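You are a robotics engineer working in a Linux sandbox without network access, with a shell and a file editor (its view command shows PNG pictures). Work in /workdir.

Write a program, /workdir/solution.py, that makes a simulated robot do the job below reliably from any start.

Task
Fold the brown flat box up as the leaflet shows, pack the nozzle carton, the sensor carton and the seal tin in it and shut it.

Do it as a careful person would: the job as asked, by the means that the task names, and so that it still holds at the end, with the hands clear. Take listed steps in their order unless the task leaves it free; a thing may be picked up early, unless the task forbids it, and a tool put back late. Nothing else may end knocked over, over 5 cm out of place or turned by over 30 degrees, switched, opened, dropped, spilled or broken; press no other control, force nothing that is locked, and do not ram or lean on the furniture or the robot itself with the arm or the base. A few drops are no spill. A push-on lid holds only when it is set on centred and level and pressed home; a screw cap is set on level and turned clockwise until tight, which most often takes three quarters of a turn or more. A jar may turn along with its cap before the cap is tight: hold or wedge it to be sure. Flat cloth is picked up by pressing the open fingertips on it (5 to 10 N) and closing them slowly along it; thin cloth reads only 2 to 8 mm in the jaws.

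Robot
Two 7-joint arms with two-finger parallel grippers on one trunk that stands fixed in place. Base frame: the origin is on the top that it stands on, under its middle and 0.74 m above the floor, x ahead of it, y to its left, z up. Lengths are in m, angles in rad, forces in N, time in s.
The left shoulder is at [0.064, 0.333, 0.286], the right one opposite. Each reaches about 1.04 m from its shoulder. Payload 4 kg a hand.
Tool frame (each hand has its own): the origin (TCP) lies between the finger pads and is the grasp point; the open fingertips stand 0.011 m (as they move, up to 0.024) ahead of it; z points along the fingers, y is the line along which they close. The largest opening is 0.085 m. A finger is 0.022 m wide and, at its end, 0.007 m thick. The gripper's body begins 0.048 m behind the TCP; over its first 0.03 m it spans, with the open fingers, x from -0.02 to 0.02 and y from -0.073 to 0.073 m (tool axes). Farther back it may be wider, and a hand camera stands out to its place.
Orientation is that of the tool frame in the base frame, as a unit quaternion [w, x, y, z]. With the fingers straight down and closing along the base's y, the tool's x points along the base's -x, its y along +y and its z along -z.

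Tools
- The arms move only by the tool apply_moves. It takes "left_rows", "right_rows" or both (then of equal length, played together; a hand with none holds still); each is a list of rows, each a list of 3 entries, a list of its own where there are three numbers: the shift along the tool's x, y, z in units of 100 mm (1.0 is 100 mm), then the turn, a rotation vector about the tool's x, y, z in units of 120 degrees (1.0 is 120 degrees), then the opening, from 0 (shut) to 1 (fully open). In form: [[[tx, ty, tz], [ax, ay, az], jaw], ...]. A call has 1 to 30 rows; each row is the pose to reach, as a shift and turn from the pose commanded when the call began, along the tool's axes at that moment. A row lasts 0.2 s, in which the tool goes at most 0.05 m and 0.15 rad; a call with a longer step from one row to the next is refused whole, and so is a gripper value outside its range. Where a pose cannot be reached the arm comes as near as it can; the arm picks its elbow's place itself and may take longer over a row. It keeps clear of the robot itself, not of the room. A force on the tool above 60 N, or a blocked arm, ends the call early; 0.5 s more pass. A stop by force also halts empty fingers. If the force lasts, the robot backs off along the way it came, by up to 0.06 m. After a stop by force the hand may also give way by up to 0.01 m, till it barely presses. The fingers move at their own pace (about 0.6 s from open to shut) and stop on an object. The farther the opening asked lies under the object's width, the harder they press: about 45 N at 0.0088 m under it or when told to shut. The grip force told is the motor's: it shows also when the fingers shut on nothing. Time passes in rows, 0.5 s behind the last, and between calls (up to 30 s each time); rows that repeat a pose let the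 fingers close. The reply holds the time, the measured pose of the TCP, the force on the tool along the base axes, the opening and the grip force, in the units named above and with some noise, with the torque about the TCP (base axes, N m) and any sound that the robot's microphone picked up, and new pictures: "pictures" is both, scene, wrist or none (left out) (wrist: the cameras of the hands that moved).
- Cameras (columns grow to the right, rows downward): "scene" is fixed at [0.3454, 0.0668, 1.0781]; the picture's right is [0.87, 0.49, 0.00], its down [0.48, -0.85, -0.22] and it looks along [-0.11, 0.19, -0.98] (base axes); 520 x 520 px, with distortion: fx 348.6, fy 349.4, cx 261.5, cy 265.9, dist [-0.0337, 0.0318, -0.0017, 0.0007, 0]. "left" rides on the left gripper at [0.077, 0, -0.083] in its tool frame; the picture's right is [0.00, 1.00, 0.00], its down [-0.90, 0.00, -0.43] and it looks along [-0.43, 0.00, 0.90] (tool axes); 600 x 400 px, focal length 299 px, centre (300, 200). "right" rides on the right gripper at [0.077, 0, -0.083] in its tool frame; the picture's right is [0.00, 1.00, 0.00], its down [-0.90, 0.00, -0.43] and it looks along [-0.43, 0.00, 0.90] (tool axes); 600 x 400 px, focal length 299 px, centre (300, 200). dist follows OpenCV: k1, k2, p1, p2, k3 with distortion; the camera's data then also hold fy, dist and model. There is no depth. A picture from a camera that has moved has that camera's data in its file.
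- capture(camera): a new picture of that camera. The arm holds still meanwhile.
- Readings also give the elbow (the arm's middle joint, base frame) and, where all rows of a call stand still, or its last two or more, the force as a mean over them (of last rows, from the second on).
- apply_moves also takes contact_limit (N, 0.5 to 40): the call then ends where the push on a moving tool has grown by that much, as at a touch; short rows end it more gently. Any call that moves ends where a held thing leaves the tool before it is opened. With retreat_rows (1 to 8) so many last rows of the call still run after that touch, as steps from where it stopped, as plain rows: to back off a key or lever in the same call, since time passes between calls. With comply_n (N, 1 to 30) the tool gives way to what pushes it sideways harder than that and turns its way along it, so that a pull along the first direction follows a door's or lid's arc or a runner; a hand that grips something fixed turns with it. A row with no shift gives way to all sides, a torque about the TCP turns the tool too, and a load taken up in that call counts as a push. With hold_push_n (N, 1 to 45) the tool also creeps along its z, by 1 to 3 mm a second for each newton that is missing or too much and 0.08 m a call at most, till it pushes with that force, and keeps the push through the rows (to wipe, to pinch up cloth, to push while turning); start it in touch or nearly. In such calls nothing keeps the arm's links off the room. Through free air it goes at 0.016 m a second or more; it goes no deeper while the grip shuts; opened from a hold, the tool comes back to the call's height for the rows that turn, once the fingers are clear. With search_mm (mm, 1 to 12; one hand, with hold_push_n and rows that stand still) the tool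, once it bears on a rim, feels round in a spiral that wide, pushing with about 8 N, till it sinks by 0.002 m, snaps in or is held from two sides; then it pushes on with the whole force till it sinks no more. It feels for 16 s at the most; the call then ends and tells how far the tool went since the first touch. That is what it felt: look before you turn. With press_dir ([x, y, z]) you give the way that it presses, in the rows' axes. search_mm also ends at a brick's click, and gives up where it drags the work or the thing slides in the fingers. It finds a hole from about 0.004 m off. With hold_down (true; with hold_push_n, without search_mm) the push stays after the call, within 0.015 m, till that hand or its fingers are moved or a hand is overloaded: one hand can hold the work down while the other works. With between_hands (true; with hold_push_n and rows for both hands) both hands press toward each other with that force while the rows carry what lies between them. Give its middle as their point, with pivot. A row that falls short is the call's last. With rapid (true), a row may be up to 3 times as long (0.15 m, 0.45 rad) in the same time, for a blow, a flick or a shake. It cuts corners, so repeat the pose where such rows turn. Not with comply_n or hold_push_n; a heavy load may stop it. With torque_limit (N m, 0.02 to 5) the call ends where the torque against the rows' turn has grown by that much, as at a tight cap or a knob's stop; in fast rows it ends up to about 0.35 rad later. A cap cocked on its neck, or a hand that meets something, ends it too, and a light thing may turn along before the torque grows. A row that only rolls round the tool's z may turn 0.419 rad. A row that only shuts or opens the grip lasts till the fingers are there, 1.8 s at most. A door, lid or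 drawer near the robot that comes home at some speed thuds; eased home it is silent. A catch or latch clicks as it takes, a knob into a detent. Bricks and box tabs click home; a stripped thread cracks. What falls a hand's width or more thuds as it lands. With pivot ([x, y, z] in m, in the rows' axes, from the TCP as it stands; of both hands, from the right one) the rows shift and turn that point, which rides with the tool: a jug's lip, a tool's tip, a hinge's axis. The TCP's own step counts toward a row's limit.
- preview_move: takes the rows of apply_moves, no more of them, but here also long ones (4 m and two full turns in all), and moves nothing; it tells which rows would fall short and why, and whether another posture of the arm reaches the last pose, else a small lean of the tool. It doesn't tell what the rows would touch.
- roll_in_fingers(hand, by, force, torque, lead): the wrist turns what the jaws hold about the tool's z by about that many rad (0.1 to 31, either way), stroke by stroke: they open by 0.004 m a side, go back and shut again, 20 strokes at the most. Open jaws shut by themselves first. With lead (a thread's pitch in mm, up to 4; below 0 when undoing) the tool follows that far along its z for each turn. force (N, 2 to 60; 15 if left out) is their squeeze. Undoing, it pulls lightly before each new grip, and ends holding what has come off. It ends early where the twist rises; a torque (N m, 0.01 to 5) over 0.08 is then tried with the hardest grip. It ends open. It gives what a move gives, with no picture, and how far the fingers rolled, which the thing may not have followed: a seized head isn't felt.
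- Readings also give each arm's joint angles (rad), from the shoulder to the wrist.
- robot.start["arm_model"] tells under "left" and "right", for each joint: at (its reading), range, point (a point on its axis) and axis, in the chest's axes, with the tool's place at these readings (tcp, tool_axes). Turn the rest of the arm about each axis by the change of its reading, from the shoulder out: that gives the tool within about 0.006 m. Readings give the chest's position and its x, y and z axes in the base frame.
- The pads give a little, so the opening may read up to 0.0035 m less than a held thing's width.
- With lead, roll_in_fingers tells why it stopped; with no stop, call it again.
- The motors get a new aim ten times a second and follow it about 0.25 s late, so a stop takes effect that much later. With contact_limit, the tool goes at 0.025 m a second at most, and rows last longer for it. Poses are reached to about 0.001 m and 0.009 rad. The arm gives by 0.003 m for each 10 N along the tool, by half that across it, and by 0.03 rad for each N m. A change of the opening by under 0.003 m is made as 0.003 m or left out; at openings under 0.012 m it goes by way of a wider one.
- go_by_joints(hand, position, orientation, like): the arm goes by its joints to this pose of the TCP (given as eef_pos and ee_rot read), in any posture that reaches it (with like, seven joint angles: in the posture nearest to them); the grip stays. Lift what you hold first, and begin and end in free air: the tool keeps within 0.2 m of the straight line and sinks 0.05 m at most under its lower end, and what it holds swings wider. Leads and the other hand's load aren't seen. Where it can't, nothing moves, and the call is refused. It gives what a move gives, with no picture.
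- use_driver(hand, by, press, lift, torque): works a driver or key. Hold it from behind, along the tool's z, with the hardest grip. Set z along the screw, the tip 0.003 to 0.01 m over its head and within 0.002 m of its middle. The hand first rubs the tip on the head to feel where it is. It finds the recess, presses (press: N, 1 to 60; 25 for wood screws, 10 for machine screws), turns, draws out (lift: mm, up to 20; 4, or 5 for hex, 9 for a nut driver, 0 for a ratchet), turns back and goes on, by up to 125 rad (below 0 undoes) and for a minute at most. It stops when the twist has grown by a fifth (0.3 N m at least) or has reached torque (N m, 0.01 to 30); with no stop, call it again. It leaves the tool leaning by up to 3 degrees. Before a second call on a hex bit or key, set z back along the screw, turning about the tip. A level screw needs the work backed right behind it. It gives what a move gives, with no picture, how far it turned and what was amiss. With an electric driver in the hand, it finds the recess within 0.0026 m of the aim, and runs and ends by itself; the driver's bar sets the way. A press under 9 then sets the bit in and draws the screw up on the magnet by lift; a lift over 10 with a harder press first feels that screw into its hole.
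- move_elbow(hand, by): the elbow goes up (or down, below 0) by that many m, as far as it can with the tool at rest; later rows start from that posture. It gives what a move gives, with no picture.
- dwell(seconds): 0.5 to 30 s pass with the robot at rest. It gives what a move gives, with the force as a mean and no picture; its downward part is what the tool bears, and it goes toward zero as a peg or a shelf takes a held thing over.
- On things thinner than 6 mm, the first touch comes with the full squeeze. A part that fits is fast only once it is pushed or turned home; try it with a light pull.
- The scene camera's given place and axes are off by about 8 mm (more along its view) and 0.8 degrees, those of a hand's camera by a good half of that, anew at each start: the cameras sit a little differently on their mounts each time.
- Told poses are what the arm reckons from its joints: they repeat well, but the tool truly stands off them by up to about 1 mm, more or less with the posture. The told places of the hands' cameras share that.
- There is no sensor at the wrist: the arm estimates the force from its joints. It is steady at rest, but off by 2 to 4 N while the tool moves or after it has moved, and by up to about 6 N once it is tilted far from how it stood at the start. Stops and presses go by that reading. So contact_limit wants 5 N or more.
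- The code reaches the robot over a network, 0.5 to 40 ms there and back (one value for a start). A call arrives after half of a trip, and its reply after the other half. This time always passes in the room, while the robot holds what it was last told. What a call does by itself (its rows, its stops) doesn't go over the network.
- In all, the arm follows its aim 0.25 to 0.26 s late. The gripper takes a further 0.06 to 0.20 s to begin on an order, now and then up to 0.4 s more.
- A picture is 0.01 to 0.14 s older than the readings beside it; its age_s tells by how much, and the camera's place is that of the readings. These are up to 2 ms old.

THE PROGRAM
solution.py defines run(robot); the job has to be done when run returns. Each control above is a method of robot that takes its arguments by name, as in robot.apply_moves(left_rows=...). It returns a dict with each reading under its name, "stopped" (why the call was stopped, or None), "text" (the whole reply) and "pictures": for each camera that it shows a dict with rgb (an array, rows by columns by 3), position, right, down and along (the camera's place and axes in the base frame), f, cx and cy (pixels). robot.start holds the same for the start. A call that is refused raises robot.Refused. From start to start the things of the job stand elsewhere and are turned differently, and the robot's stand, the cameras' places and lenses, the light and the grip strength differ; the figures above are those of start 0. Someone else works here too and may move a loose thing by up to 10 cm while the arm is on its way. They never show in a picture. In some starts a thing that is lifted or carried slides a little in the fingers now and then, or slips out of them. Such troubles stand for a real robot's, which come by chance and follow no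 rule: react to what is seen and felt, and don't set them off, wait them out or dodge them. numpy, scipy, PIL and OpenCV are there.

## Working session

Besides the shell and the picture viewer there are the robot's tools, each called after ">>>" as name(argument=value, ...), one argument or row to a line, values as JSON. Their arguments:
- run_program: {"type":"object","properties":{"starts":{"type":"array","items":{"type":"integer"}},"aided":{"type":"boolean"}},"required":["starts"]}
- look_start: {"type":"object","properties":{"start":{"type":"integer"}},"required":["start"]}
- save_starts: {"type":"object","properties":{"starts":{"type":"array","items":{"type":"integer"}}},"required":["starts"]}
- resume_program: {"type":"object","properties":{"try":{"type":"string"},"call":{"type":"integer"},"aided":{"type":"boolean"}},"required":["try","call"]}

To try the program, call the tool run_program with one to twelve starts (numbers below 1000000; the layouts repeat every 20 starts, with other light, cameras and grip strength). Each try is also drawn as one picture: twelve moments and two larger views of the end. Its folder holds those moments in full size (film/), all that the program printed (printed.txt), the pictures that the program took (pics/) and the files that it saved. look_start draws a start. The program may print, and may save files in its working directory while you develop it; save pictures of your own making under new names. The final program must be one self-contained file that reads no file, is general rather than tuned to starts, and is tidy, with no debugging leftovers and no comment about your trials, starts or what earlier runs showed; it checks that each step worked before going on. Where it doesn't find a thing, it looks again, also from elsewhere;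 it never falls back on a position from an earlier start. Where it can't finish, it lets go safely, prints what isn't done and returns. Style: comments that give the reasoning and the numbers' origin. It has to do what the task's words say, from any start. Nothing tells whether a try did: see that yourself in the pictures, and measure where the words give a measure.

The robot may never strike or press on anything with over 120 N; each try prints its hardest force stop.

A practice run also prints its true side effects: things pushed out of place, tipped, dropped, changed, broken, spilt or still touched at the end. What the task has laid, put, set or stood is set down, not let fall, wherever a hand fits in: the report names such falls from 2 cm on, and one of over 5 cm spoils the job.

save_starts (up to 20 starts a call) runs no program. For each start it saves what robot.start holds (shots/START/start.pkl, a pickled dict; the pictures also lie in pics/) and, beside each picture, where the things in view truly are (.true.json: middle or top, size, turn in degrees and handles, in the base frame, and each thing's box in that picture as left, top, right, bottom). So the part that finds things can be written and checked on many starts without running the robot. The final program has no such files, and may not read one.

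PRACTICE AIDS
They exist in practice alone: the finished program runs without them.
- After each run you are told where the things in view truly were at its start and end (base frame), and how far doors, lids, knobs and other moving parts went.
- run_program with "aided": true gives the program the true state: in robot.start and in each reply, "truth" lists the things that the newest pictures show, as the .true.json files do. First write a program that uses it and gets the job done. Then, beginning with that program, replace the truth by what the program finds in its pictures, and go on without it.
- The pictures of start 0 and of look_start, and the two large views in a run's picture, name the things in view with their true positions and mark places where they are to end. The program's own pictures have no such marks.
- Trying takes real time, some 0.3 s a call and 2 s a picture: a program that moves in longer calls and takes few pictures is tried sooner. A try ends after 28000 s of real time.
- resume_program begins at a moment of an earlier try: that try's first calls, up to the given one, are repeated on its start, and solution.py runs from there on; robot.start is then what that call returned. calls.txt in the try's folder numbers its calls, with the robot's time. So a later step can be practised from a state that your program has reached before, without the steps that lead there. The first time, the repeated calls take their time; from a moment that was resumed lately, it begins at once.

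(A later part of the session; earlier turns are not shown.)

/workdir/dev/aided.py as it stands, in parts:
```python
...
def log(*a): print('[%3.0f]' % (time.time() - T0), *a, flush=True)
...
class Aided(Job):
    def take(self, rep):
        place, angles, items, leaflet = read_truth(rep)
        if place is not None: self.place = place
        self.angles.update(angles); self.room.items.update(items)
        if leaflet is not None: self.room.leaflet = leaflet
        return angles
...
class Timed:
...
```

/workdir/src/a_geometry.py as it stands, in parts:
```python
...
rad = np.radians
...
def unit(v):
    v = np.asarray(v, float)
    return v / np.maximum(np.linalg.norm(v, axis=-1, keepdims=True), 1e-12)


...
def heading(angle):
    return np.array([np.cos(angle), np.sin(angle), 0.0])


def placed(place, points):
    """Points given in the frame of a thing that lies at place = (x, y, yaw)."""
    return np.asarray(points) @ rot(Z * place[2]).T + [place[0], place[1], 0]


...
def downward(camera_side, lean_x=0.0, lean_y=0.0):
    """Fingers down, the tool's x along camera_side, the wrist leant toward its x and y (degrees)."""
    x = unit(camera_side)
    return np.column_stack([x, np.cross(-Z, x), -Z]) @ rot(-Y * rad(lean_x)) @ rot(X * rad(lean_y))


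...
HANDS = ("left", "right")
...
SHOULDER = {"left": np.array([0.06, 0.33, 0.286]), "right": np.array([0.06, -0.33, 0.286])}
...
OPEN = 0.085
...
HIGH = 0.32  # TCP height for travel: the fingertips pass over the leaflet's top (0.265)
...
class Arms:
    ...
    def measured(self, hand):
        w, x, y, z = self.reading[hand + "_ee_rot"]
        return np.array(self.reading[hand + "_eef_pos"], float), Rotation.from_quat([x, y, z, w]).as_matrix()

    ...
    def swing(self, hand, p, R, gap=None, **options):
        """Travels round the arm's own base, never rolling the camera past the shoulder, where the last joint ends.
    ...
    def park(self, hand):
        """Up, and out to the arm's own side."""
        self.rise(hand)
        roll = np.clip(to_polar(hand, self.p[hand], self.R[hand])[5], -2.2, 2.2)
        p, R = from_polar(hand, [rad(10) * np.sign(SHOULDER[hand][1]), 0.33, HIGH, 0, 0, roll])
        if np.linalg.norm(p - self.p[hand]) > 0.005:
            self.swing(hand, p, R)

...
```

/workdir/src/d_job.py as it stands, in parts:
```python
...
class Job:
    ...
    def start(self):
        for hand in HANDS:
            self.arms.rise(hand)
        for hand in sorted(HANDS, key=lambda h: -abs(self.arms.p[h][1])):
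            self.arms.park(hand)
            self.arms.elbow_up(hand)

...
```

```bash
cd /workdir; cat src/d_job.py; cat dev/aided.py; cat mk.sh
```

```text
# ---------------------------------------------------------------------------------------------
# The job
# ---------------------------------------------------------------------------------------------

GOOD = 0.003  # a plan with this score is worth taking without moving the box first


class Job:
    def __init__(self, robot):
        self.robot = robot
        self.arms = Arms(robot)
        self.room = Room()
        self.place = None
        self.angles = {}

    def start(self):
        for hand in HANDS:
            self.arms.rise(hand)
        for hand in sorted(HANDS, key=lambda h: -abs(self.arms.p[h][1])):
            self.arms.park(hand)
            self.arms.elbow_up(hand)

    def in_world(self, stroke, place=None):
        place = self.place if place is None else place
        return [(placed(place, p), gap, step) for p, gap, step in stroke.ways], rot(Z * place[2]) @ stroke.R

    def hover(self, hand, stroke, place=None):
        ways, R = self.in_world(stroke, place)
        p, gap, _ = ways[0]
        self.arms.rise(hand)
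        self.arms.swing(hand, np.array([p[0], p[1], HIGH]), R, gap)

    def perform(self, hand, stroke, place=None, **options):
        return self.arms.follow(hand, *self.in_world(stroke, place), **options)

    def fold_for(self, name):
        if name == "inner":
            return roll_for(*(max(round(self.angles.get(n, 0)), low) for n, low in (("front", 22), ("top", 0), ("inner", 0))))
        return fold_for(name, self.angles.get(name, 0) < 15)

    def plan_fold(self, name, place):
        fold, items = self.fold_for(name), list(self.room.items)
        room_for_card = card_margin(fold.obstacles, place, self.room, items)
        if room_for_card < 0.002:
            return Plan(-1, -1, None, None, None)
        return fold.plan(place, self.room, items)

    def hold_down(self, hand, stroke):
        """Presses with about 28 N. The arm's stiffness varies with its posture, from 2 to 3 N a mm."""
        arms = self.arms
        self.hover(hand, stroke)
        free = arms.force(hand)[2]
        self.perform(hand, stroke)
        missing = 28 - (arms.force(hand)[2] - free)
        log("   hold force", arms.force(hand), free, "give %.4f" % (arms.measured(hand)[0] - arms.p[hand])[2])
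        if missing > 20:
            raise Snag("the holding hand found no card")
        if missing > 3:
            arms.go(hand, arms.p[hand] - Z * missing / 2400, step=0.004)

    def lift(self, hand, stroke, outward):
        """Feels where the cut edge is, by how far the arm gives, and makes the stroke from there."""
        arms = self.arms
        ways, R = self.in_world(stroke)
        outward = rot(Z * self.place[2]) @ outward
        arms.follow(hand, ways[:AT_EDGE], R)
        shift = np.zeros(3)
        bite = (ways[AT_EDGE - 2][0] - ways[AT_EDGE - 1][0]) @ outward - 0.008
        for _ in range(3):
            give = (arms.measured(hand)[0] - arms.p[hand]) @ outward
            log("   give %.4f" % give, arms.force(hand))
            # A sixth of the bite goes into the pads and the blank's creep.
            shift += outward * (1.2 * give - bite)
            if give > 0.003:
                return arms.follow(hand, [(p + shift, gap, step) for p, gap, step in ways[AT_EDGE - 1:]], R)
            arms.go(hand, ways[AT_EDGE - 1][0] + shift, step=0.003)
        raise Snag("the finger found no edge")

    def fold(self, name, plan):
        hand, holder = plan.hand, OTHER[plan.hand]
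        log("fold", name, hand, "score %.4f margin %.4f" % plan[:2], "lean", plan.stroke.R[:, 2].round(2), plan.hold.R[:, 2].round(2), "hold", plan.hold.ways[-1][0].round(3), "at", plan.stroke.ways[2 % len(plan.stroke.ways)][0].round(3))
        self.arms.park(hand)
        self.hold_down(holder, plan.hold)
        self.hover(hand, plan.stroke)
        self.watch(name, True)
        if name == "inner":
            trace(self, hand, *self.in_world(plan.stroke), names=('front', 'top', 'inner', 'front ear+', 'front ear-', 'side+', 'side-'))
        elif self.fold_for(name).edge is None:
            self.perform(hand, plan.stroke)
        else:
            self.lift(hand, plan.stroke, self.fold_for(name).edge)
        self.watch(name, False)
        self.arms.park(hand)
        self.arms.rise(holder)
        self.look(holder)

    def slide(self, plan, end):
        hand, arms = plan.hand, self.arms
        log("slide", np.round(self.place, 3), "->", np.round(end, 3), hand, plan.score)
        arms.park(OTHER[hand])
        self.hover(hand, plan.stroke)
        self.perform(hand, plan.stroke)
        arms.grip(hand, 0.0)
        if not 0.0005 < arms.opening(hand) < 0.008:
            log("opening", arms.opening(hand))
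        p, R = plan.stroke.ways[-1][0], plan.stroke.R
        count = int(np.hypot(*np.subtract(end, self.place)[:2]) / 0.012 + abs(wrap(end[2] - self.place[2])) / 0.05) + 2
        stages = [between(self.place, end, f) for f in np.arange(1, count + 1) / count]
        arms.play(hand, [(placed(place, p), rot(Z * place[2]) @ R, 0.0) for place in stages], carrying=True)
        arms.grip(hand, 0.04)
        arms.rise(hand)
        self.place = np.array(end)
        self.look(hand)

    def move_for(self, names, later):
        """Slides the box to where one of these folds can be made, and as many as may be of those that follow."""
        items = list(self.room.items)
        points = card_points(self.angles)
        walls = [name for name in SIDES if self.angles.get(name, 0) > 60]
        square = np.round(self.place[2] / np.pi) * np.pi
        found = []
        for x, y, turn in product(np.arange(0.06, 0.29, 0.015), np.arange(-0.25, 0.26, 0.025), rad([0, 12, -12])):
            place = np.array([x, y, square + turn])
            if card_margin(points, place, self.room, items) < 0.008:
                continue
            scores = [self.plan_fold(name, place).score for name in names]
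            if max(scores) < -0.02:
                continue
            worth = max(scores) + sum(0.01 for s in scores if s > GOOD + 0.003)
            if min(scores) > GOOD:
                for name in later:
                    if self.plan_fold(name, place).score > GOOD + 0.003:
                        worth += 0.004
            found.append((worth - 0.02 * np.hypot(x - self.place[0], y - self.place[1]) - 0.005 * abs(turn), place))
        for _, place in sorted(found, key=lambda f: -f[0])[:60]:
            plan = plan_slide(walls, points, self.place, place, self.room, items)
            if plan:
                return self.slide(plan, place)
        raise GiveUp("no room to fold the " + " or ".join(names))

    def fold_all(self, names, later=()):
        names = list(names)
        moved = False
        while names:
            plans = {name: self.plan_fold(name, self.place) for name in names}
            name = max(plans, key=lambda n: plans[n].score)
            stuck = moved or not any(self.angles.get(side, 0) > 60 for side in SIDES)
            if plans[name].score > GOOD or (stuck and plans[name].hand):
                self.fold(name, plans[name])
                names.remove(name)
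                moved = False
            else:
                self.move_for(names, later)
                moved = True


import time
T0 = time.time()
def log(*a): print('[%3.0f]' % (time.time() - T0), *a, flush=True)
np.set_printoptions(precision=4, suppress=True, linewidth=200)
NAMES = {'right side': 'side+', 'left side': 'side-', 'right front ear': 'front ear+', 'left front ear': 'front ear-', 'right back ear': 'back ear+', 'left back ear': 'back ear-',
         'front wall': 'front', 'wall top': 'top', 'inner wall': 'inner', 'back wall': 'back', 'lid': 'lid', 'right lid wing': 'wing+', 'left lid wing': 'wing-', 'lid flap': 'flap'}
def read_truth(rep):
    place, angles, items, leaflet = None, {}, {}, None
    T = {t['name'].replace('brown flat box', 'box').replace('box ', ''): t for t in rep.get('truth') or []}
    for n, t in T.items():
        if n in NAMES: angles[NAMES[n]] = t['now']
        if n in ITEMS: items[n] = np.array([*t['centre'][:2], rad(t['yaw'])])
        if n == 'leaflet':
            a = rad(t['yaw'] + 90); leaflet = np.array([*(np.array(t['centre'][:2]) - 0.0965 * heading(a)[:2]), a])
    if 'box' in T:
        t = T['box']; A = [np.zeros(2)]; B = [np.array(t['centre'][:2])]
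        fr = panel_frames(angles)
        for n, k in NAMES.items():
            if n in T and (PANELS[k].parent == 'base' or PANELS[k].parent in angles and k in ('lid', 'top') or (k in ('flap', 'wing+', 'wing-') and 'lid' in angles and 'back' in angles)):
                R, s = fr[k]; A.append((R @ PANELS[k].crease + s)[:2]); B.append(np.array(T[n]['pivot'][:2]))
        A, B = np.array(A), np.array(B); yaw = rad(t['yaw'])
        if len(A) > 2:
            a, b = A - A.mean(0), B - B.mean(0)
            yaw += np.clip(wrap(np.arctan2((a[:, 0] * b[:, 1] - a[:, 1] * b[:, 0]).sum(), (a * b).sum()) - yaw), -rad(0.5), rad(0.5))
        c = B.mean(0) - (rot(Z * yaw)[:2, :2] @ A.mean(0))
        place = np.array([*c, yaw])
        if t.get('tilt'): log('   TILT', t['tilt'])
    return place, angles, items, leaflet
def fmt(angles): return ' '.join('%s=%.0f' % (k.replace(' ', '_'), v) for k, v in sorted(angles.items()) if abs(v) > 1.5)

def view_pose(eye, target, camera_side):
    along = unit(np.asarray(target, float) - eye)
    down = -np.asarray(camera_side, float); down = unit(down - along * (down @ along))
    a = rad(13); Ct = np.column_stack([[0, 1, 0], [-np.cos(a), 0, -np.sin(a)], [-np.sin(a), 0, np.cos(a)]])
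    R = np.column_stack([np.cross(down, along), down, along]) @ Ct.T
    return np.asarray(eye) - R @ np.array([0.077, 0, -0.083]), R

class Aided(Job):
    def take(self, rep):
        place, angles, items, leaflet = read_truth(rep)
        if place is not None: self.place = place
        self.angles.update(angles); self.room.items.update(items)
        if leaflet is not None: self.room.leaflet = leaflet
        return angles
    watched = ()
    def __init__(self, robot):
        super().__init__(robot); self.arms.on_pause = self.on_pause; self.name = ''
    def on_pause(self, hand):
        a = self.arms
        log('   pause #%d' % self.robot.n, unplaced(self.place, a.measured(hand)[0]), 'give', a.measured(hand)[0] - a.p[hand], a.force(hand), a.opening(hand), a.sounds)
        if any(w == self.name for w in self.peeked): self.peek('', hand)
    peeked = ()
    def watch(self, name, on):
        self.name = name
        on = on and any(w in name for w in self.watched)
        self.arms.batch = 5 if on else 30; self.robot.loud = on
    def peek(self, tag, hand=None):
        seen = {}
        for c in ('left', 'right', 'scene'):
            if c == 'scene' or self.arms.p[c][2] < 0.3: seen.update(read_truth(self.robot.capture(camera=c))[1])
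        log('   peek #%d' % self.robot.n, tag, fmt(seen))
    def look(self, hand):
        self.arms.park(OTHER[hand]); self.arms.rise(hand)
        c = placed(self.place, [0, 0.06, 0])
        R = downward(X); p = np.array([max(c[0] + 0.03, 0.25), c[1], HIGH])
        if np.hypot(*(p - SHOULDER[hand])[:2]) < 0.26: p[0] = 0.32
        self.arms.swing(hand, p, R)
        self.take(self.robot.capture(camera=hand))
        log('   look #%d t=%.0f' % (self.robot.n, self.arms.reading['time']), self.place, fmt(self.angles), self.arms.sounds); self.arms.sounds = ''

class Timed:
    def __init__(s, r): s.r = r; s.start = r.start; s.Refused = r.Refused; s.t = r.start['time']; s.n = 0; s.loud = False
    def __getattr__(s, k):
        f = getattr(s.r, k)
        def g(**kw):
            t = time.time(); rep = f(**kw); s.n += 1
            rows = kw.get('left_rows') or kw.get('right_rows') or []
            h = 'left' if 'left_rows' in kw else 'right'
            if s.loud and 'time' in rep:
                log('      #%d' % s.n, k, h if rows else '', len(rows), 'sim %.1f real %.1f' % (rep['time'] - s.t, time.time() - t), rep.get(h + '_eef_pos') if rows else '', rep.get(h + '_contact_force') if rows else '', rep.get(h + '_finger_gap') if rows else '')
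            for line in rep['text'].split('\n'):
                if 'out of reach' in line or 'heard' in line or 'stopped' in line: log('   !! #%d' % s.n, line[:230])
            s.t = rep.get('time', s.t)
            return rep
        return g

def trace(job, hand, ways, R, names=('front', 'top', 'inner'), cams=None, extra=False):
    a = job.arms
    for p, gap, step in ways:
        a.go(hand, p, R, gap, step or 0.04)
        seen = {}
        for c in cams or (hand,):
            seen.update(read_truth(job.robot.capture(camera=c))[1])
        m = a.measured(hand)[0]
        log('  #%d' % job.robot.n, unplaced(job.place, m), 'give', ((m - a.p[hand]) * 1000).round(1), a.force(hand), a.opening(hand), ' '.join('%s=%s' % (n, round(seen[n]) if n in seen else '?') for n in names), a.sounds)
        a.sounds = ''
def resumed(robot, bench=(-0.3, 0.36, -0.6, 0.6), leaflet=(-0.1, 0, np.pi)):
    robot = Timed(robot)
    job = Aided(robot)
    job.room.leaflet = leaflet; job.room.bench = bench
    for c in ('scene', 'right', 'left'): job.take(robot.capture(camera=c))
    log(job.place, fmt(job.angles))
    return job
#!/bin/sh
cd /workdir && cat src/a_geometry.py src/c_plan.py src/d_job.py dev/aided.py "$@" > solution.py
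```

```bash
cd /workdir; cat dev/t20.py; cat dev/lidlib.py; cat dev/maps.py; grep -n "def plan_slide" -A32 src_old1/c_plan.py
```

```text
def close_lid(job, hand='left', holder='right', loud=True):
    arms = job.arms
    Rh = downward(-Y, 22, -14)
    def tucker(y, z): return (*W(job, np.array([0.0, y, z + FINGER * abs(Rh[2, 1])]) + Rh[:, 0] * PAD - tip(0) * Rh[:, 2], Rh), 0.0)
    p, Rw, _ = tucker(-0.077, 0.0546)
    arms.go(holder, arms.p[holder] + Z * 0.02, step=0.005)
    arms.go(holder, p + Z * 0.006, Rw); arms.go(holder, p - Z * 0.010, step=0.004); log('hold', arms.force(holder))
    R = downward(Y, 0, 12)
    def pose(y, z): return (*W(job, np.array([0, y + PAD, z + FINGER * abs(R[2, 1])]) - tip(0) * R[:, 2], R), 0.0)
    arc = lambda a, r, low: pose(0.0815 + r * np.cos(rad(a)), r * np.sin(rad(a)) - low)
    p, Rw, _ = arc(15, 0.225, 0.02)
    arms.swing(hand, np.array([p[0], p[1], HIGH]), Rw, 0.0); arms.go(hand, p)
    for a in (20, 30, 40, 50, 60, 70, 80, 90):
        arms.go(hand, *arc(a, 0.201, 0.024), step=0.01)
    lid = lambda l: pose(*on_lid(90, l, np.interp(l, [12, 55], [0.125, 0.08]))[1:])
    for l in (12, 22, 32, 40, 50):
        arms.go(hand, *lid(l), step=0.008)
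    rep(job, hand, (90, l), (holder, 'scene'))
    def flap_tip(l, f, under):
        Rf, t = panel_frames({'back': 90, 'lid': l, 'flap': f})['flap']
        q = Rf @ (PANELS['flap'].crease + Y * 0.0406 - Z * CARD / 2) + t
        return tucker(q[1] + under * np.tan(rad(22)), q[2] - under)
    arms.go(holder, *tucker(-0.08, 0.060), step=0.005); arms.go(holder, *tucker(-0.108, 0.075), step=0.01)
    rep(job, hand, 'holder off', (holder, 'scene'))
    for l in (60, 68): arms.go(hand, *lid(l), step=0.005)
    rep(job, hand, (90, l), (holder, 'scene'))
    for f in (50, 60, 70, 80, 90, 98, 103):
        arms.go(holder, *flap_tip(68, f, 0.009), step=0.004)
        if f in (70, 90, 103): rep(job, holder, ('tuck', f), (holder, 'scene'))
    for l in (75, 79, 83):
        arms.go(hand, *lid(l), step=0.003, contact_limit=15); rep(job, hand, (90, l), (holder, 'scene'))
    arms.go(holder, *tucker(-0.10, 0.065), step=0.005); rep(job, hand, 'tucker off', (holder, 'scene'))
    for l in (87, 90):
        arms.go(hand, *lid(l), step=0.003, contact_limit=15); rep(job, hand, (90, l), (holder, 'scene'))
    for _ in range(2):
        arms.go(hand, arms.p[hand] - Z * 0.004, step=0.003); rep(job, hand, 'pressed', (holder, 'scene'))
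    arms.go(hand, arms.p[hand] + Z * 0.08, step=0.005); rep(job, hand, 'free', (holder, 'scene'))
    job.robot.dwell(seconds=20); rep(job, hand, 'later')
def run(robot):
    job = resumed(robot); arms = job.arms
    close_lid(job)
def W(job, p, R): return placed(job.place, p), rot(Z * job.place[2]) @ R
def seen_all(job, cams=('left', 'right', 'scene')):
    seen = {}
    for c in cams: seen.update(read_truth(job.robot.capture(camera=c))[1])
    return seen
def rep(job, hand, tag='', cams=('left', 'right', 'scene')):
    a = job.arms; s = seen_all(job, cams); m = a.measured(hand)[0]
    log('  #%d' % job.robot.n, tag, unplaced(job.place, m), 'give', ((m - a.p[hand]) * 1000).round(1), a.force(hand), ' '.join('%s=%s' % (n, round(s[n]) if n in s else '?') for n in ('back', 'lid', 'flap', 'wing+', 'wing-', 'back ear+')), a.sounds); a.sounds = ''
def wall_hold(job, hand, out=18):
    arms = job.arms
    R = rot(X * rad(out)) @ downward(X, 14)
    p = np.array([0.02, -0.079, 0.052]) - tip(0) * R[:, 2] - R[:, 1] * FINGER * np.sign(-R[2, 1]) - R[:, 0] * PAD * np.sign(-R[2, 0])
    p, R = W(job, p, R)
    arms.rise(hand); arms.swing(hand, np.array([p[0], p[1], HIGH]), R, 0.0)
    arms.go(hand, p + Z * 0.006); arms.go(hand, p - Z * 0.006, step=0.004)
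    log('hold', arms.force(hand))
def pinch_lift(job, hand):
    arms = job.arms
    R0 = downward(X * 0 + Y); p0 = np.array([0.0815, 0.215, 0.015 + tip(0)])
    p, R = W(job, p0, R0)
    R0 = downward(-Y); p, R = W(job, p0, R0)
    arms.rise(hand); arms.swing(hand, np.array([p[0], p[1], HIGH]), R, 0.03)
    arms.go(hand, p + Z * 0.05); arms.go(hand, p, step=0.015); arms.grip(hand, 0.0)
    c = PANELS['back'].crease
    pose = lambda a: (*W(job, c + rot(X * rad(a)) @ (p0 - c), rot(X * rad(a)) @ R0), 0.0)
    arms.play(hand, [pose(a) for a in range(3, 43, 3)], carrying=True); rep(job, hand, 'lifted')
    arms.play(hand, [pose(a) for a in range(39, 20, -3)], carrying=True)
    arms.grip(hand, 0.03); arms.go(hand, arms.p[hand] - arms.R[hand][:, 2] * 0.05, step=0.015); rep(job, hand, 'let go')
    arms.rise(hand)
def on_lid(back, lid, radius):
    R, t = panel_frames({'back': back, 'lid': lid})['lid']
    return R @ (PANELS['lid'].crease + Y * radius - Z * CARD / 2) + t
def sweep_pose(job, back, lid, radius=0.135, down=0):
    R = downward(X)
    q = on_lid(back, lid, 0.1545) - Z * 0.016 if back + lid < 90 else on_lid(back, lid, radius)
    return (*W(job, q + Y * FINGER + Z * (tip(0) - down), R), 0.0)
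import time, sys
exec(open('src/a_geometry.py').read()); exec(open('src/c_plan.py').read())
room=Room(); room.leaflet=(float(sys.argv[1]),0.0,0.0); room.bench=(-0.08,0.6,-0.65,0.65)
ys=np.arange(-0.2,0.26,0.035)
print(' '*20,''.join('%5.0f'%(y*1000) for y in ys))
for name in SIDES+EARS+FRONT_EDGES+('inner',)+WINGS+('flap','back','lid'):
    t=time.time(); F=roll_for(22,0,0) if name=='inner' else fold_for(name); t1=time.time()-t
    t=time.time(); n=0
    for x in (0.20,0.175,0.15,0.125):
        row=[]
        for y in ys:
            p=F.plan((x,y,np.pi),room,[]); n+=1
            row.append('   . ' if p.hand is None else '%4.0f%s'%(p.score*1000,p.hand[0]))
        print('%-13s %.3f '%(name,x),''.join(row), '' if x>0.13 else '%d x %d, %.1fs, %.0f ms'%(len(F.work.strokes),len(F.hold.strokes),t1,(time.time()-t)/n*1000))
386:def plan_slide(walls, points, start, end, room, items):
387-    """The hand and the grip that can slide the box from start to end, if any."""
388-    stages = [between(start, end, f) for f in np.linspace(0, 1, 7)]
389-    at_start = card_margin(points, start, room, items)
390-    if min(card_margin(points, place, room, items) for place in stages[1:]) < min(0.004, at_start - 0.001):
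391-        return None
392-    best = Plan(-1, -1, None, None, None)
393-    for wall, hand in product(walls, HANDS):
394-        variants = pinches(wall)
395-        margin = np.min([variants.margins(hand, place, room, items) for place in stages], axis=0)
396-        score = np.where(margin > 0.003, margin - variants.cost, -1)
397-        if score.max() > best.score:
398-            best = Plan(score.max(), margin[score.argmax()], hand, variants.strokes[score.argmax()], None)
399-    return best if best.hand else None
```

```bash
cd /workdir; ls shots/0 shots/0/pics; cat shots/0/pics/*scene*.true.json | head -c 3500; ls runs | tail -5; ls runs/051*; cat dev/ortho.py; cat dev/sheet.py
```

```text
shots/0:
pics
start.pkl

shots/0/pics:
000_left.json
000_left.png
000_left.true.json
000_right.json
000_right.png
000_right.true.json
000_scene.json
000_scene.png
000_scene.true.json
{"time_s": 0.0, "things": [{"name": "brown flat box", "centre": [0.106, 0.165, 0.002], "size": [0.173, 0.163, 0.003], "yaw": 18.0, "tilt": 0, "foot_top_z": [0.0, 0.003], "box": [182, 244, 247, 305]}, {"name": "nozzle carton", "centre": [0.138, -0.198, 0.01], "size": [0.075, 0.044, 0.02], "yaw": -15.0, "tilt": 0, "foot_top_z": [0.0, 0.02], "box": [147, 369, 176, 398]}, {"name": "brown flat box inside", "top": [0.105, 0.166, 0.003], "size": [0.146, 0.126], "yaw": 18.0}, {"name": "sensor carton", "centre": [0.255, 0.532, 0.01], "size": [0.085, 0.034, 0.02], "yaw": -88.0, "tilt": 0, "foot_top_z": [0.0, 0.02], "box": [300, 186, 321, 214]}, {"name": "seal tin", "centre": [0.135, -0.084, 0.01], "size": [0.051, 0.051, 0.02], "yaw": -75.0, "tilt": 0, "foot_top_z": [0.0, 0.02], "box": [172, 340, 190, 358]}, {"name": "brown flat box right front ear", "centre": [0.245, 0.097, 0.002], "handles": [[0.248, 0.074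, 0.002]], "moves": "turns", "axis": [-0.95, -0.31, 0.0], "pivot": [0.236, 0.125, 0.002], "now": -0.0, "shut_open": [90.0, 0.0], "box": [234, 304, 252, 326]}, {"name": "brown flat box inner wall", "centre": [0.156, 0.011, 0.002], "handles": [[0.161, -0.004, 0.002]], "moves": "turns", "axis": [-0.95, -0.31, 0.0], "pivot": [0.148, 0.034, 0.002], "now": 0.0, "shut_open": [90.0, 0.0], "box": [177, 311, 232, 337]}, {"name": "brown flat box wall top", "centre": [0.147, 0.037, 0.002], "moves": "turns", "axis": [-0.95, -0.31, 0.0], "pivot": [0.146, 0.04, 0.002], "now": -0.0, "shut_open": [90.0, 0.0], "box": [180, 310, 233, 322]}, {"name": "brown flat box front wall", "centre": [0.139, 0.064, 0.002], "moves": "turns", "axis": [-0.95, -0.31, 0.0], "pivot": [0.131, 0.087, 0.002], "now": -0.0, "shut_open": [90.0, 0.0], "box": [178, 294, 237, 321]}, {"name": "brown flat box right side", "centre": [0.211, 0.199, 0.002], "moves": "turns", "axis": [0.31, -0.95, 0.0], "pivot": [0.188, 0.191, 0.002], "now": 0.0, "shut_open": [90.0, 0.0], "box": [237, 256, 262, 307]}, {"name": "brown flat box right back ear", "centre": [0.179, 0.3, 0.002], "handles": [[0.168, 0.318, 0.002]], "moves": "turns", "axis": [0.95, 0.31, 0.0], "pivot": [0.188, 0.274, 0.002], "now": 0.0, "shut_open": [90.0, 0.0], "box": [248, 239, 264, 258]}, {"name": "brown flat box right lid wing", "centre": [0.136, 0.396, 0.002], "handles": [[0.146, 0.411, 0.002]], "moves": "turns", "axis": [0.31, -0.95, 0.0], "pivot": [0.119, 0.387, 0.002], "now": 0.0, "shut_open": [90.0, 0.0], "box": [250, 199, 269, 239]}, {"name": "brown flat box left front ear", "centre": [0.034, 0.028, 0.002], "handles": [[0.05, 0.009, 0.002]], "moves": "turns", "axis": [-0.95, -0.31, 0.0], "pivot": [0.024, 0.056, 0.002], "now": -0.0, "shut_open": [90.0, 0.0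], "box": [170, 290, 182, 311]}]}047_start2
048_start2
049_start2
050_start2
051_start2
calls.txt
film
film.png
pics
printed.txt
solution.py
import pickle, numpy as np, cv2, json, glob
def project(cam, P):
    d = P - np.asarray(cam['position'])
    z = d @ np.asarray(cam['along']); z = np.where(z > 1e-3, z, np.nan)
    x = d @ np.asarray(cam['right']) / z; y = d @ np.asarray(cam['down']) / z
    k1, k2, p1, p2, k3 = cam.get('dist', [0] * 5)
    r2 = x * x + y * y; g = 1 + k1 * r2 + k2 * r2 ** 2 + k3 * r2 ** 3
    xd = x * g + 2 * p1 * x * y + p2 * (r2 + 2 * x * x); yd = y * g + p1 * (r2 + 2 * y * y) + 2 * p2 * x * y
    return np.stack([cam['f'] * xd + cam['cx'], cam.get('fy', cam['f']) * yd + cam['cy']], -1)
if __name__ == '__main__':
    tiles = []
    res = 0.003
    for i in range(20):
        s = pickle.load(open(f'shots/{i}/start.pkl', 'rb')); cam = s['pictures']['scene']
        xs = np.arange(0.75, -0.55, -res); ys = np.arange(0.85, -0.85, -res)
        X, Y = np.meshgrid(xs, ys, indexing='ij')
        uv = np.nan_to_num(project(cam, np.stack([X, Y, 0 * X], -1)), nan=-5).astype(np.float32)
        im = cv2.remap(cam['rgb'], uv[..., 0], uv[..., 1], cv2.INTER_LINEAR)
        im = np.clip(im * 1.4, 0, 255).astype(np.uint8)
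        px = lambda x, y: (int((0.85 - y) / res), int((0.75 - x) / res))
        for x in np.arange(-0.4, 0.7, 0.2): cv2.line(im, px(x, 0.85), px(x, -0.85), (255, 255, 0), 1); cv2.putText(im, '%.1f' % x, px(x, 0.85), 0, 0.4, (255, 255, 0))
        for p in [(0, 0), (0.06, 0.33), (0.06, -0.33)]: cv2.circle(im, px(*p), int(0.046 / res), (255, 0, 0), 1)
        cv2.putText(im, str(i), (60, 30), 0, 1, (255, 0, 0), 2)
        tiles.append(im)
    for k, idx in enumerate([[0, 2, 10, 11, 13, 15, 1, 3, 4], [5, 6, 7, 8, 9, 12, 14, 16, 17]]):
        W = np.vstack([np.hstack([tiles[j] for j in idx[r * 3:r * 3 + 3]]) for r in range(3)])
        cv2.imwrite(f'/tmp/o{k}.png', W[..., ::-1])
import sys
from PIL import Image
out, files = sys.argv[1], sys.argv[2:]
ims = [Image.open(f).convert('RGB') for f in files]
cols = 2 if len(ims) <= 4 else 3
w = max(i.width for i in ims); h = max(i.height for i in ims)
S = Image.new('RGB', (w * cols, h * ((len(ims) + cols - 1) // cols)))
for k, i in enumerate(ims): S.paste(i, (k % cols * w, k // cols * h))
S.save(out)
```

```bash
cd /workdir; python3 dev/ortho.py; ls runs/051_start2/pics | head; ls runs/040*/pics | head -20
```

```text
369_scene.json
369_scene.png
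370_scene.json
370_scene.png
371_right.json
371_right.png
372_left.json
372_left.png
391_right.json
391_right.png
192_left.json
192_left.png
193_scene.json
193_scene.png
194_right.json
194_right.png
195_left.json
195_left.png
201_right.json
201_right.png
203_right.json
203_right.png
205_right.json
205_right.png
207_right.json
207_right.png
209_right.json
209_right.png
211_right.json
211_right.png
```

View /tmp/o0.png

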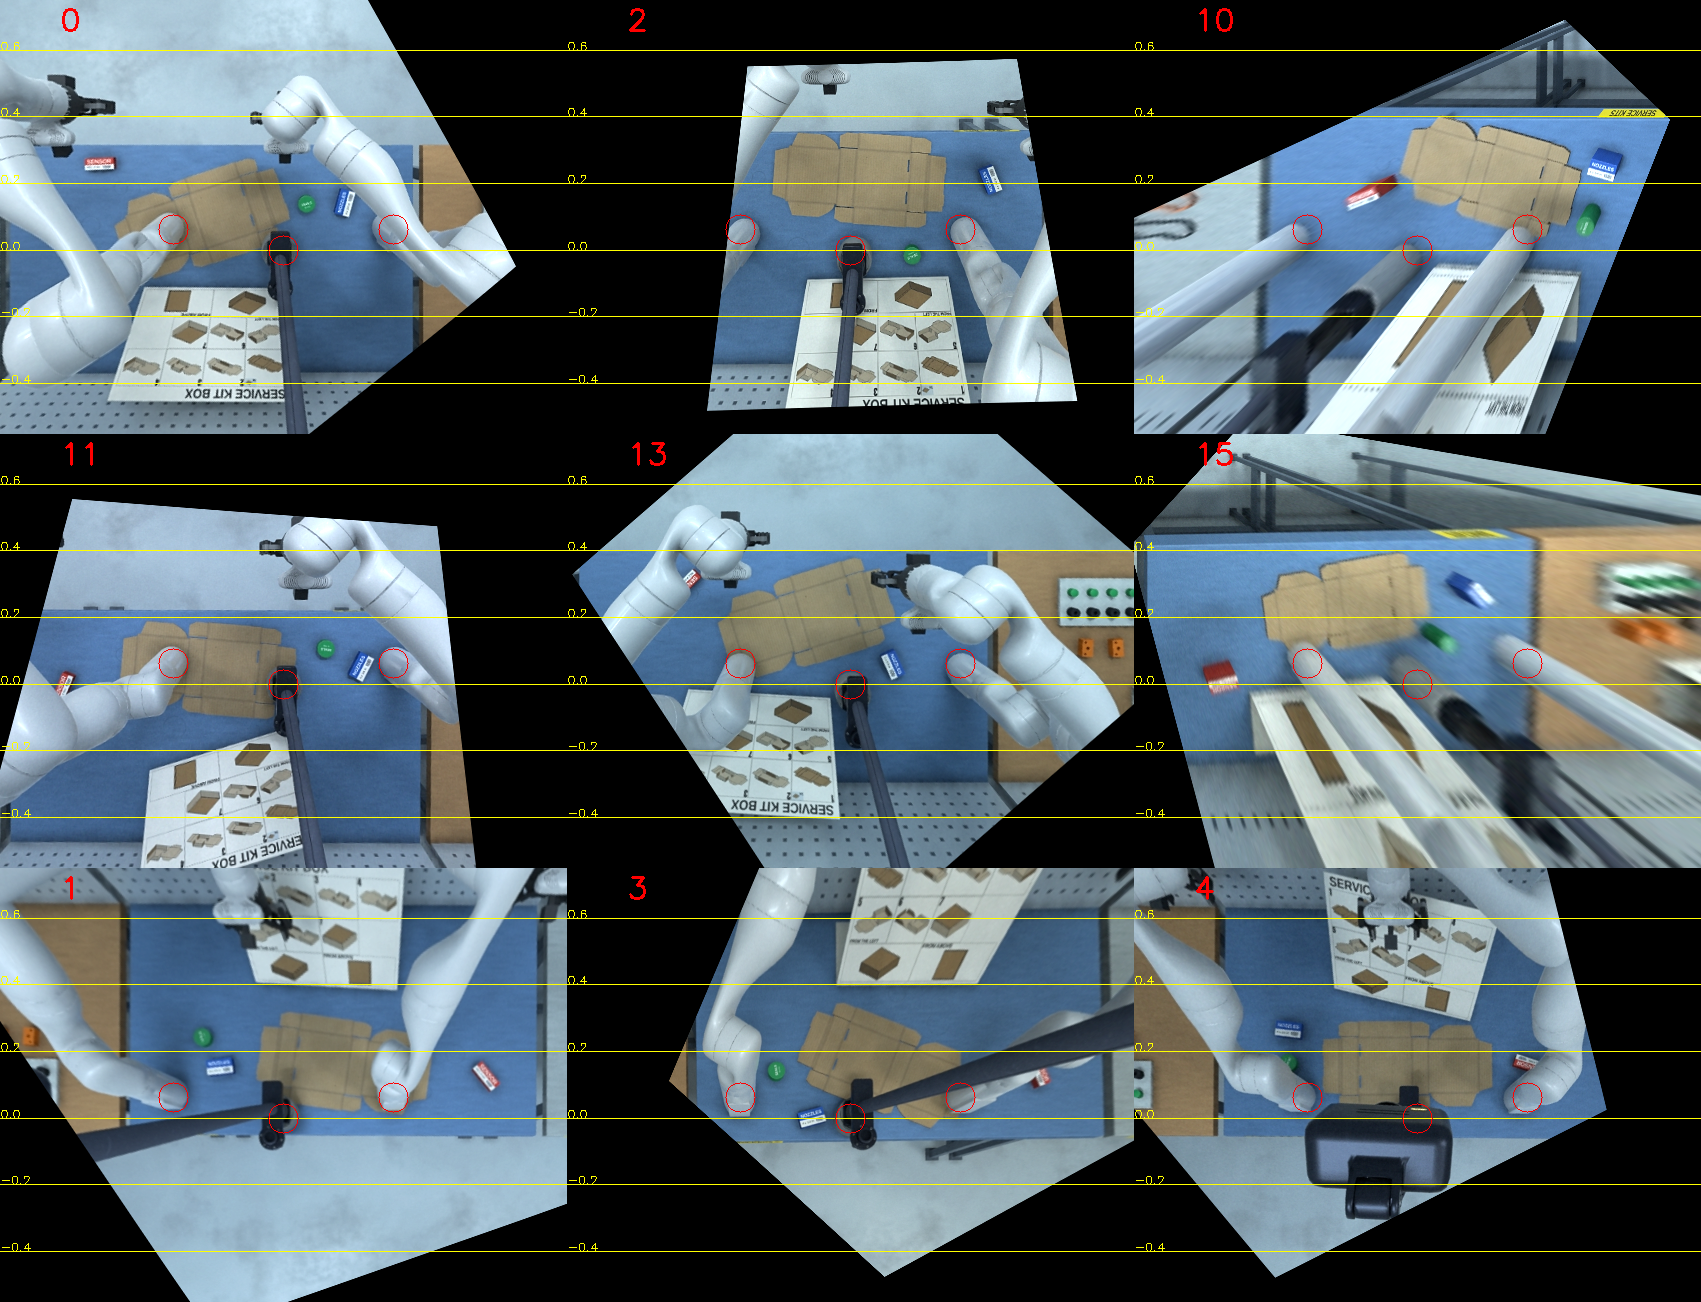

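View /tmp/o1.png

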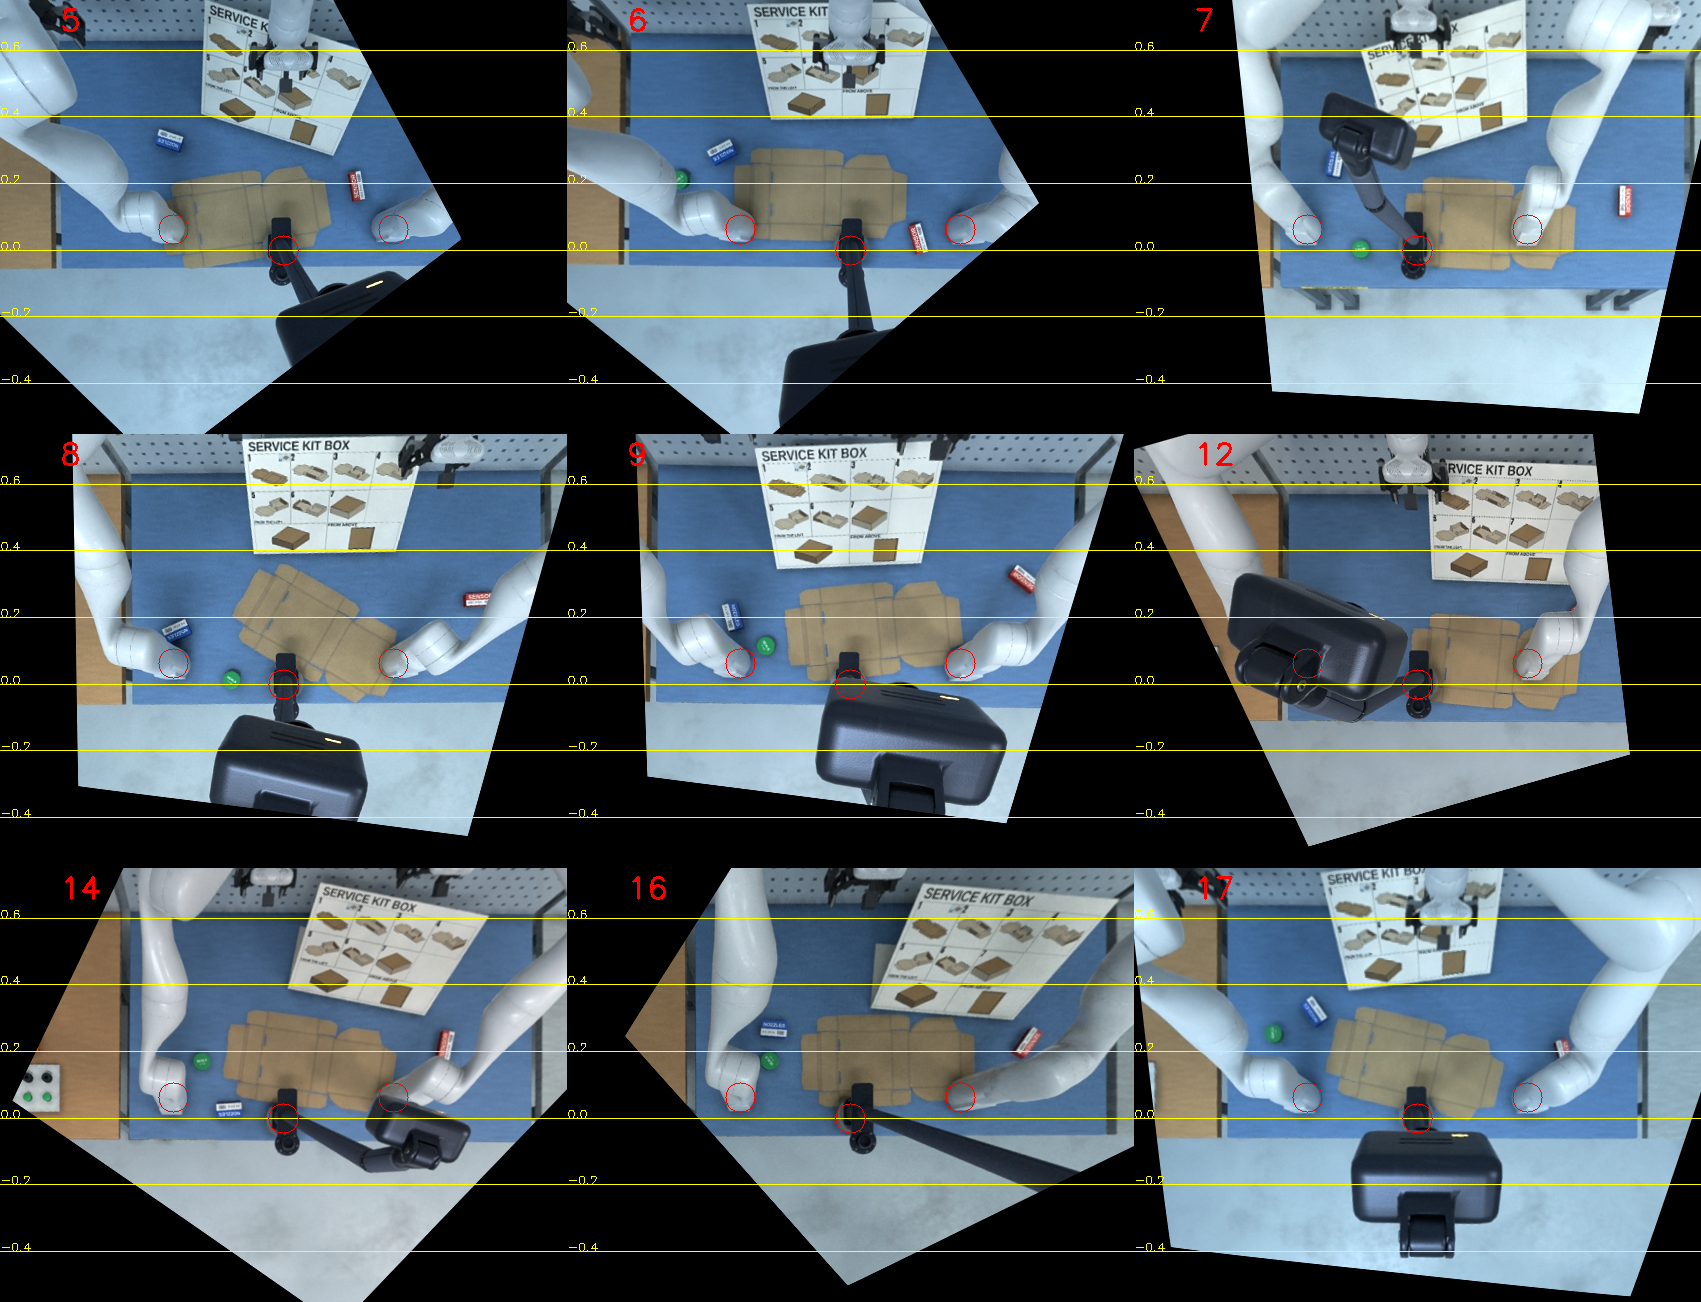

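```bash
cd /workdir; cat > dev/survey1.py <<'EOF'

import pickle
def run(robot):
    robot = Timed(robot)
    job = Aided(robot); arms = job.arms
    job.take(robot.start)
    shots = [('start', c, p, robot.start['truth']) for c, p in robot.start['pictures'].items()]
    def shoot(tag, cam):
        rep = robot.capture(camera=cam); job.take(rep)
        shots.append((tag, cam, rep['pictures'][cam], rep['truth'], {h: arms.measured(h) for h in HANDS}, {h: rep[h + '_elbow'] for h in HANDS}))
    job.start()
    for hand in HANDS:
        s = np.sign(SHOULDER[hand][1])
        for i, (x, y, lean) in enumerate([(0.30, 0.50, 10), (0.32, 0.48, -25), (0.30, 0.14, -25), (0.26, 0.13, 15)]):
            arms.swing(hand, np.array([x, s * y, 0.45]), downward(X, lean), OPEN)
            shoot('V%d' % i, hand)
        middle = placed(job.place, [0, 0.05, 0])
        for i, roll in enumerate((-65, 0, 65)):
            d = middle - SHOULDER[hand]
            a = np.clip(np.arctan2(d[1], d[0]), -0.7, 0.7) + rad(roll)
            p = middle + heading(a) * 0.02 + Z * HIGH
            p[0] = max(p[0], 0.13)
            out = p - SHOULDER[hand]; out[2] = 0
            if np.linalg.norm(out) < 0.22: p += unit(out) * (0.22 - np.linalg.norm(out))
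            try:
                arms.swing(hand, p, downward(heading(a)))
                shoot('C%d' % i, hand)
            except Exception as e:
                log('FAIL', hand, i, e)
        arms.park(hand)
    shoot('parked', 'scene')
    pickle.dump(shots, open('shots.pkl', 'wb'))
    log('done', arms.reading['time'])
EOF
./mk.sh dev/survey1.py; python3 -c "import solution"
```

```text
(no output)
```

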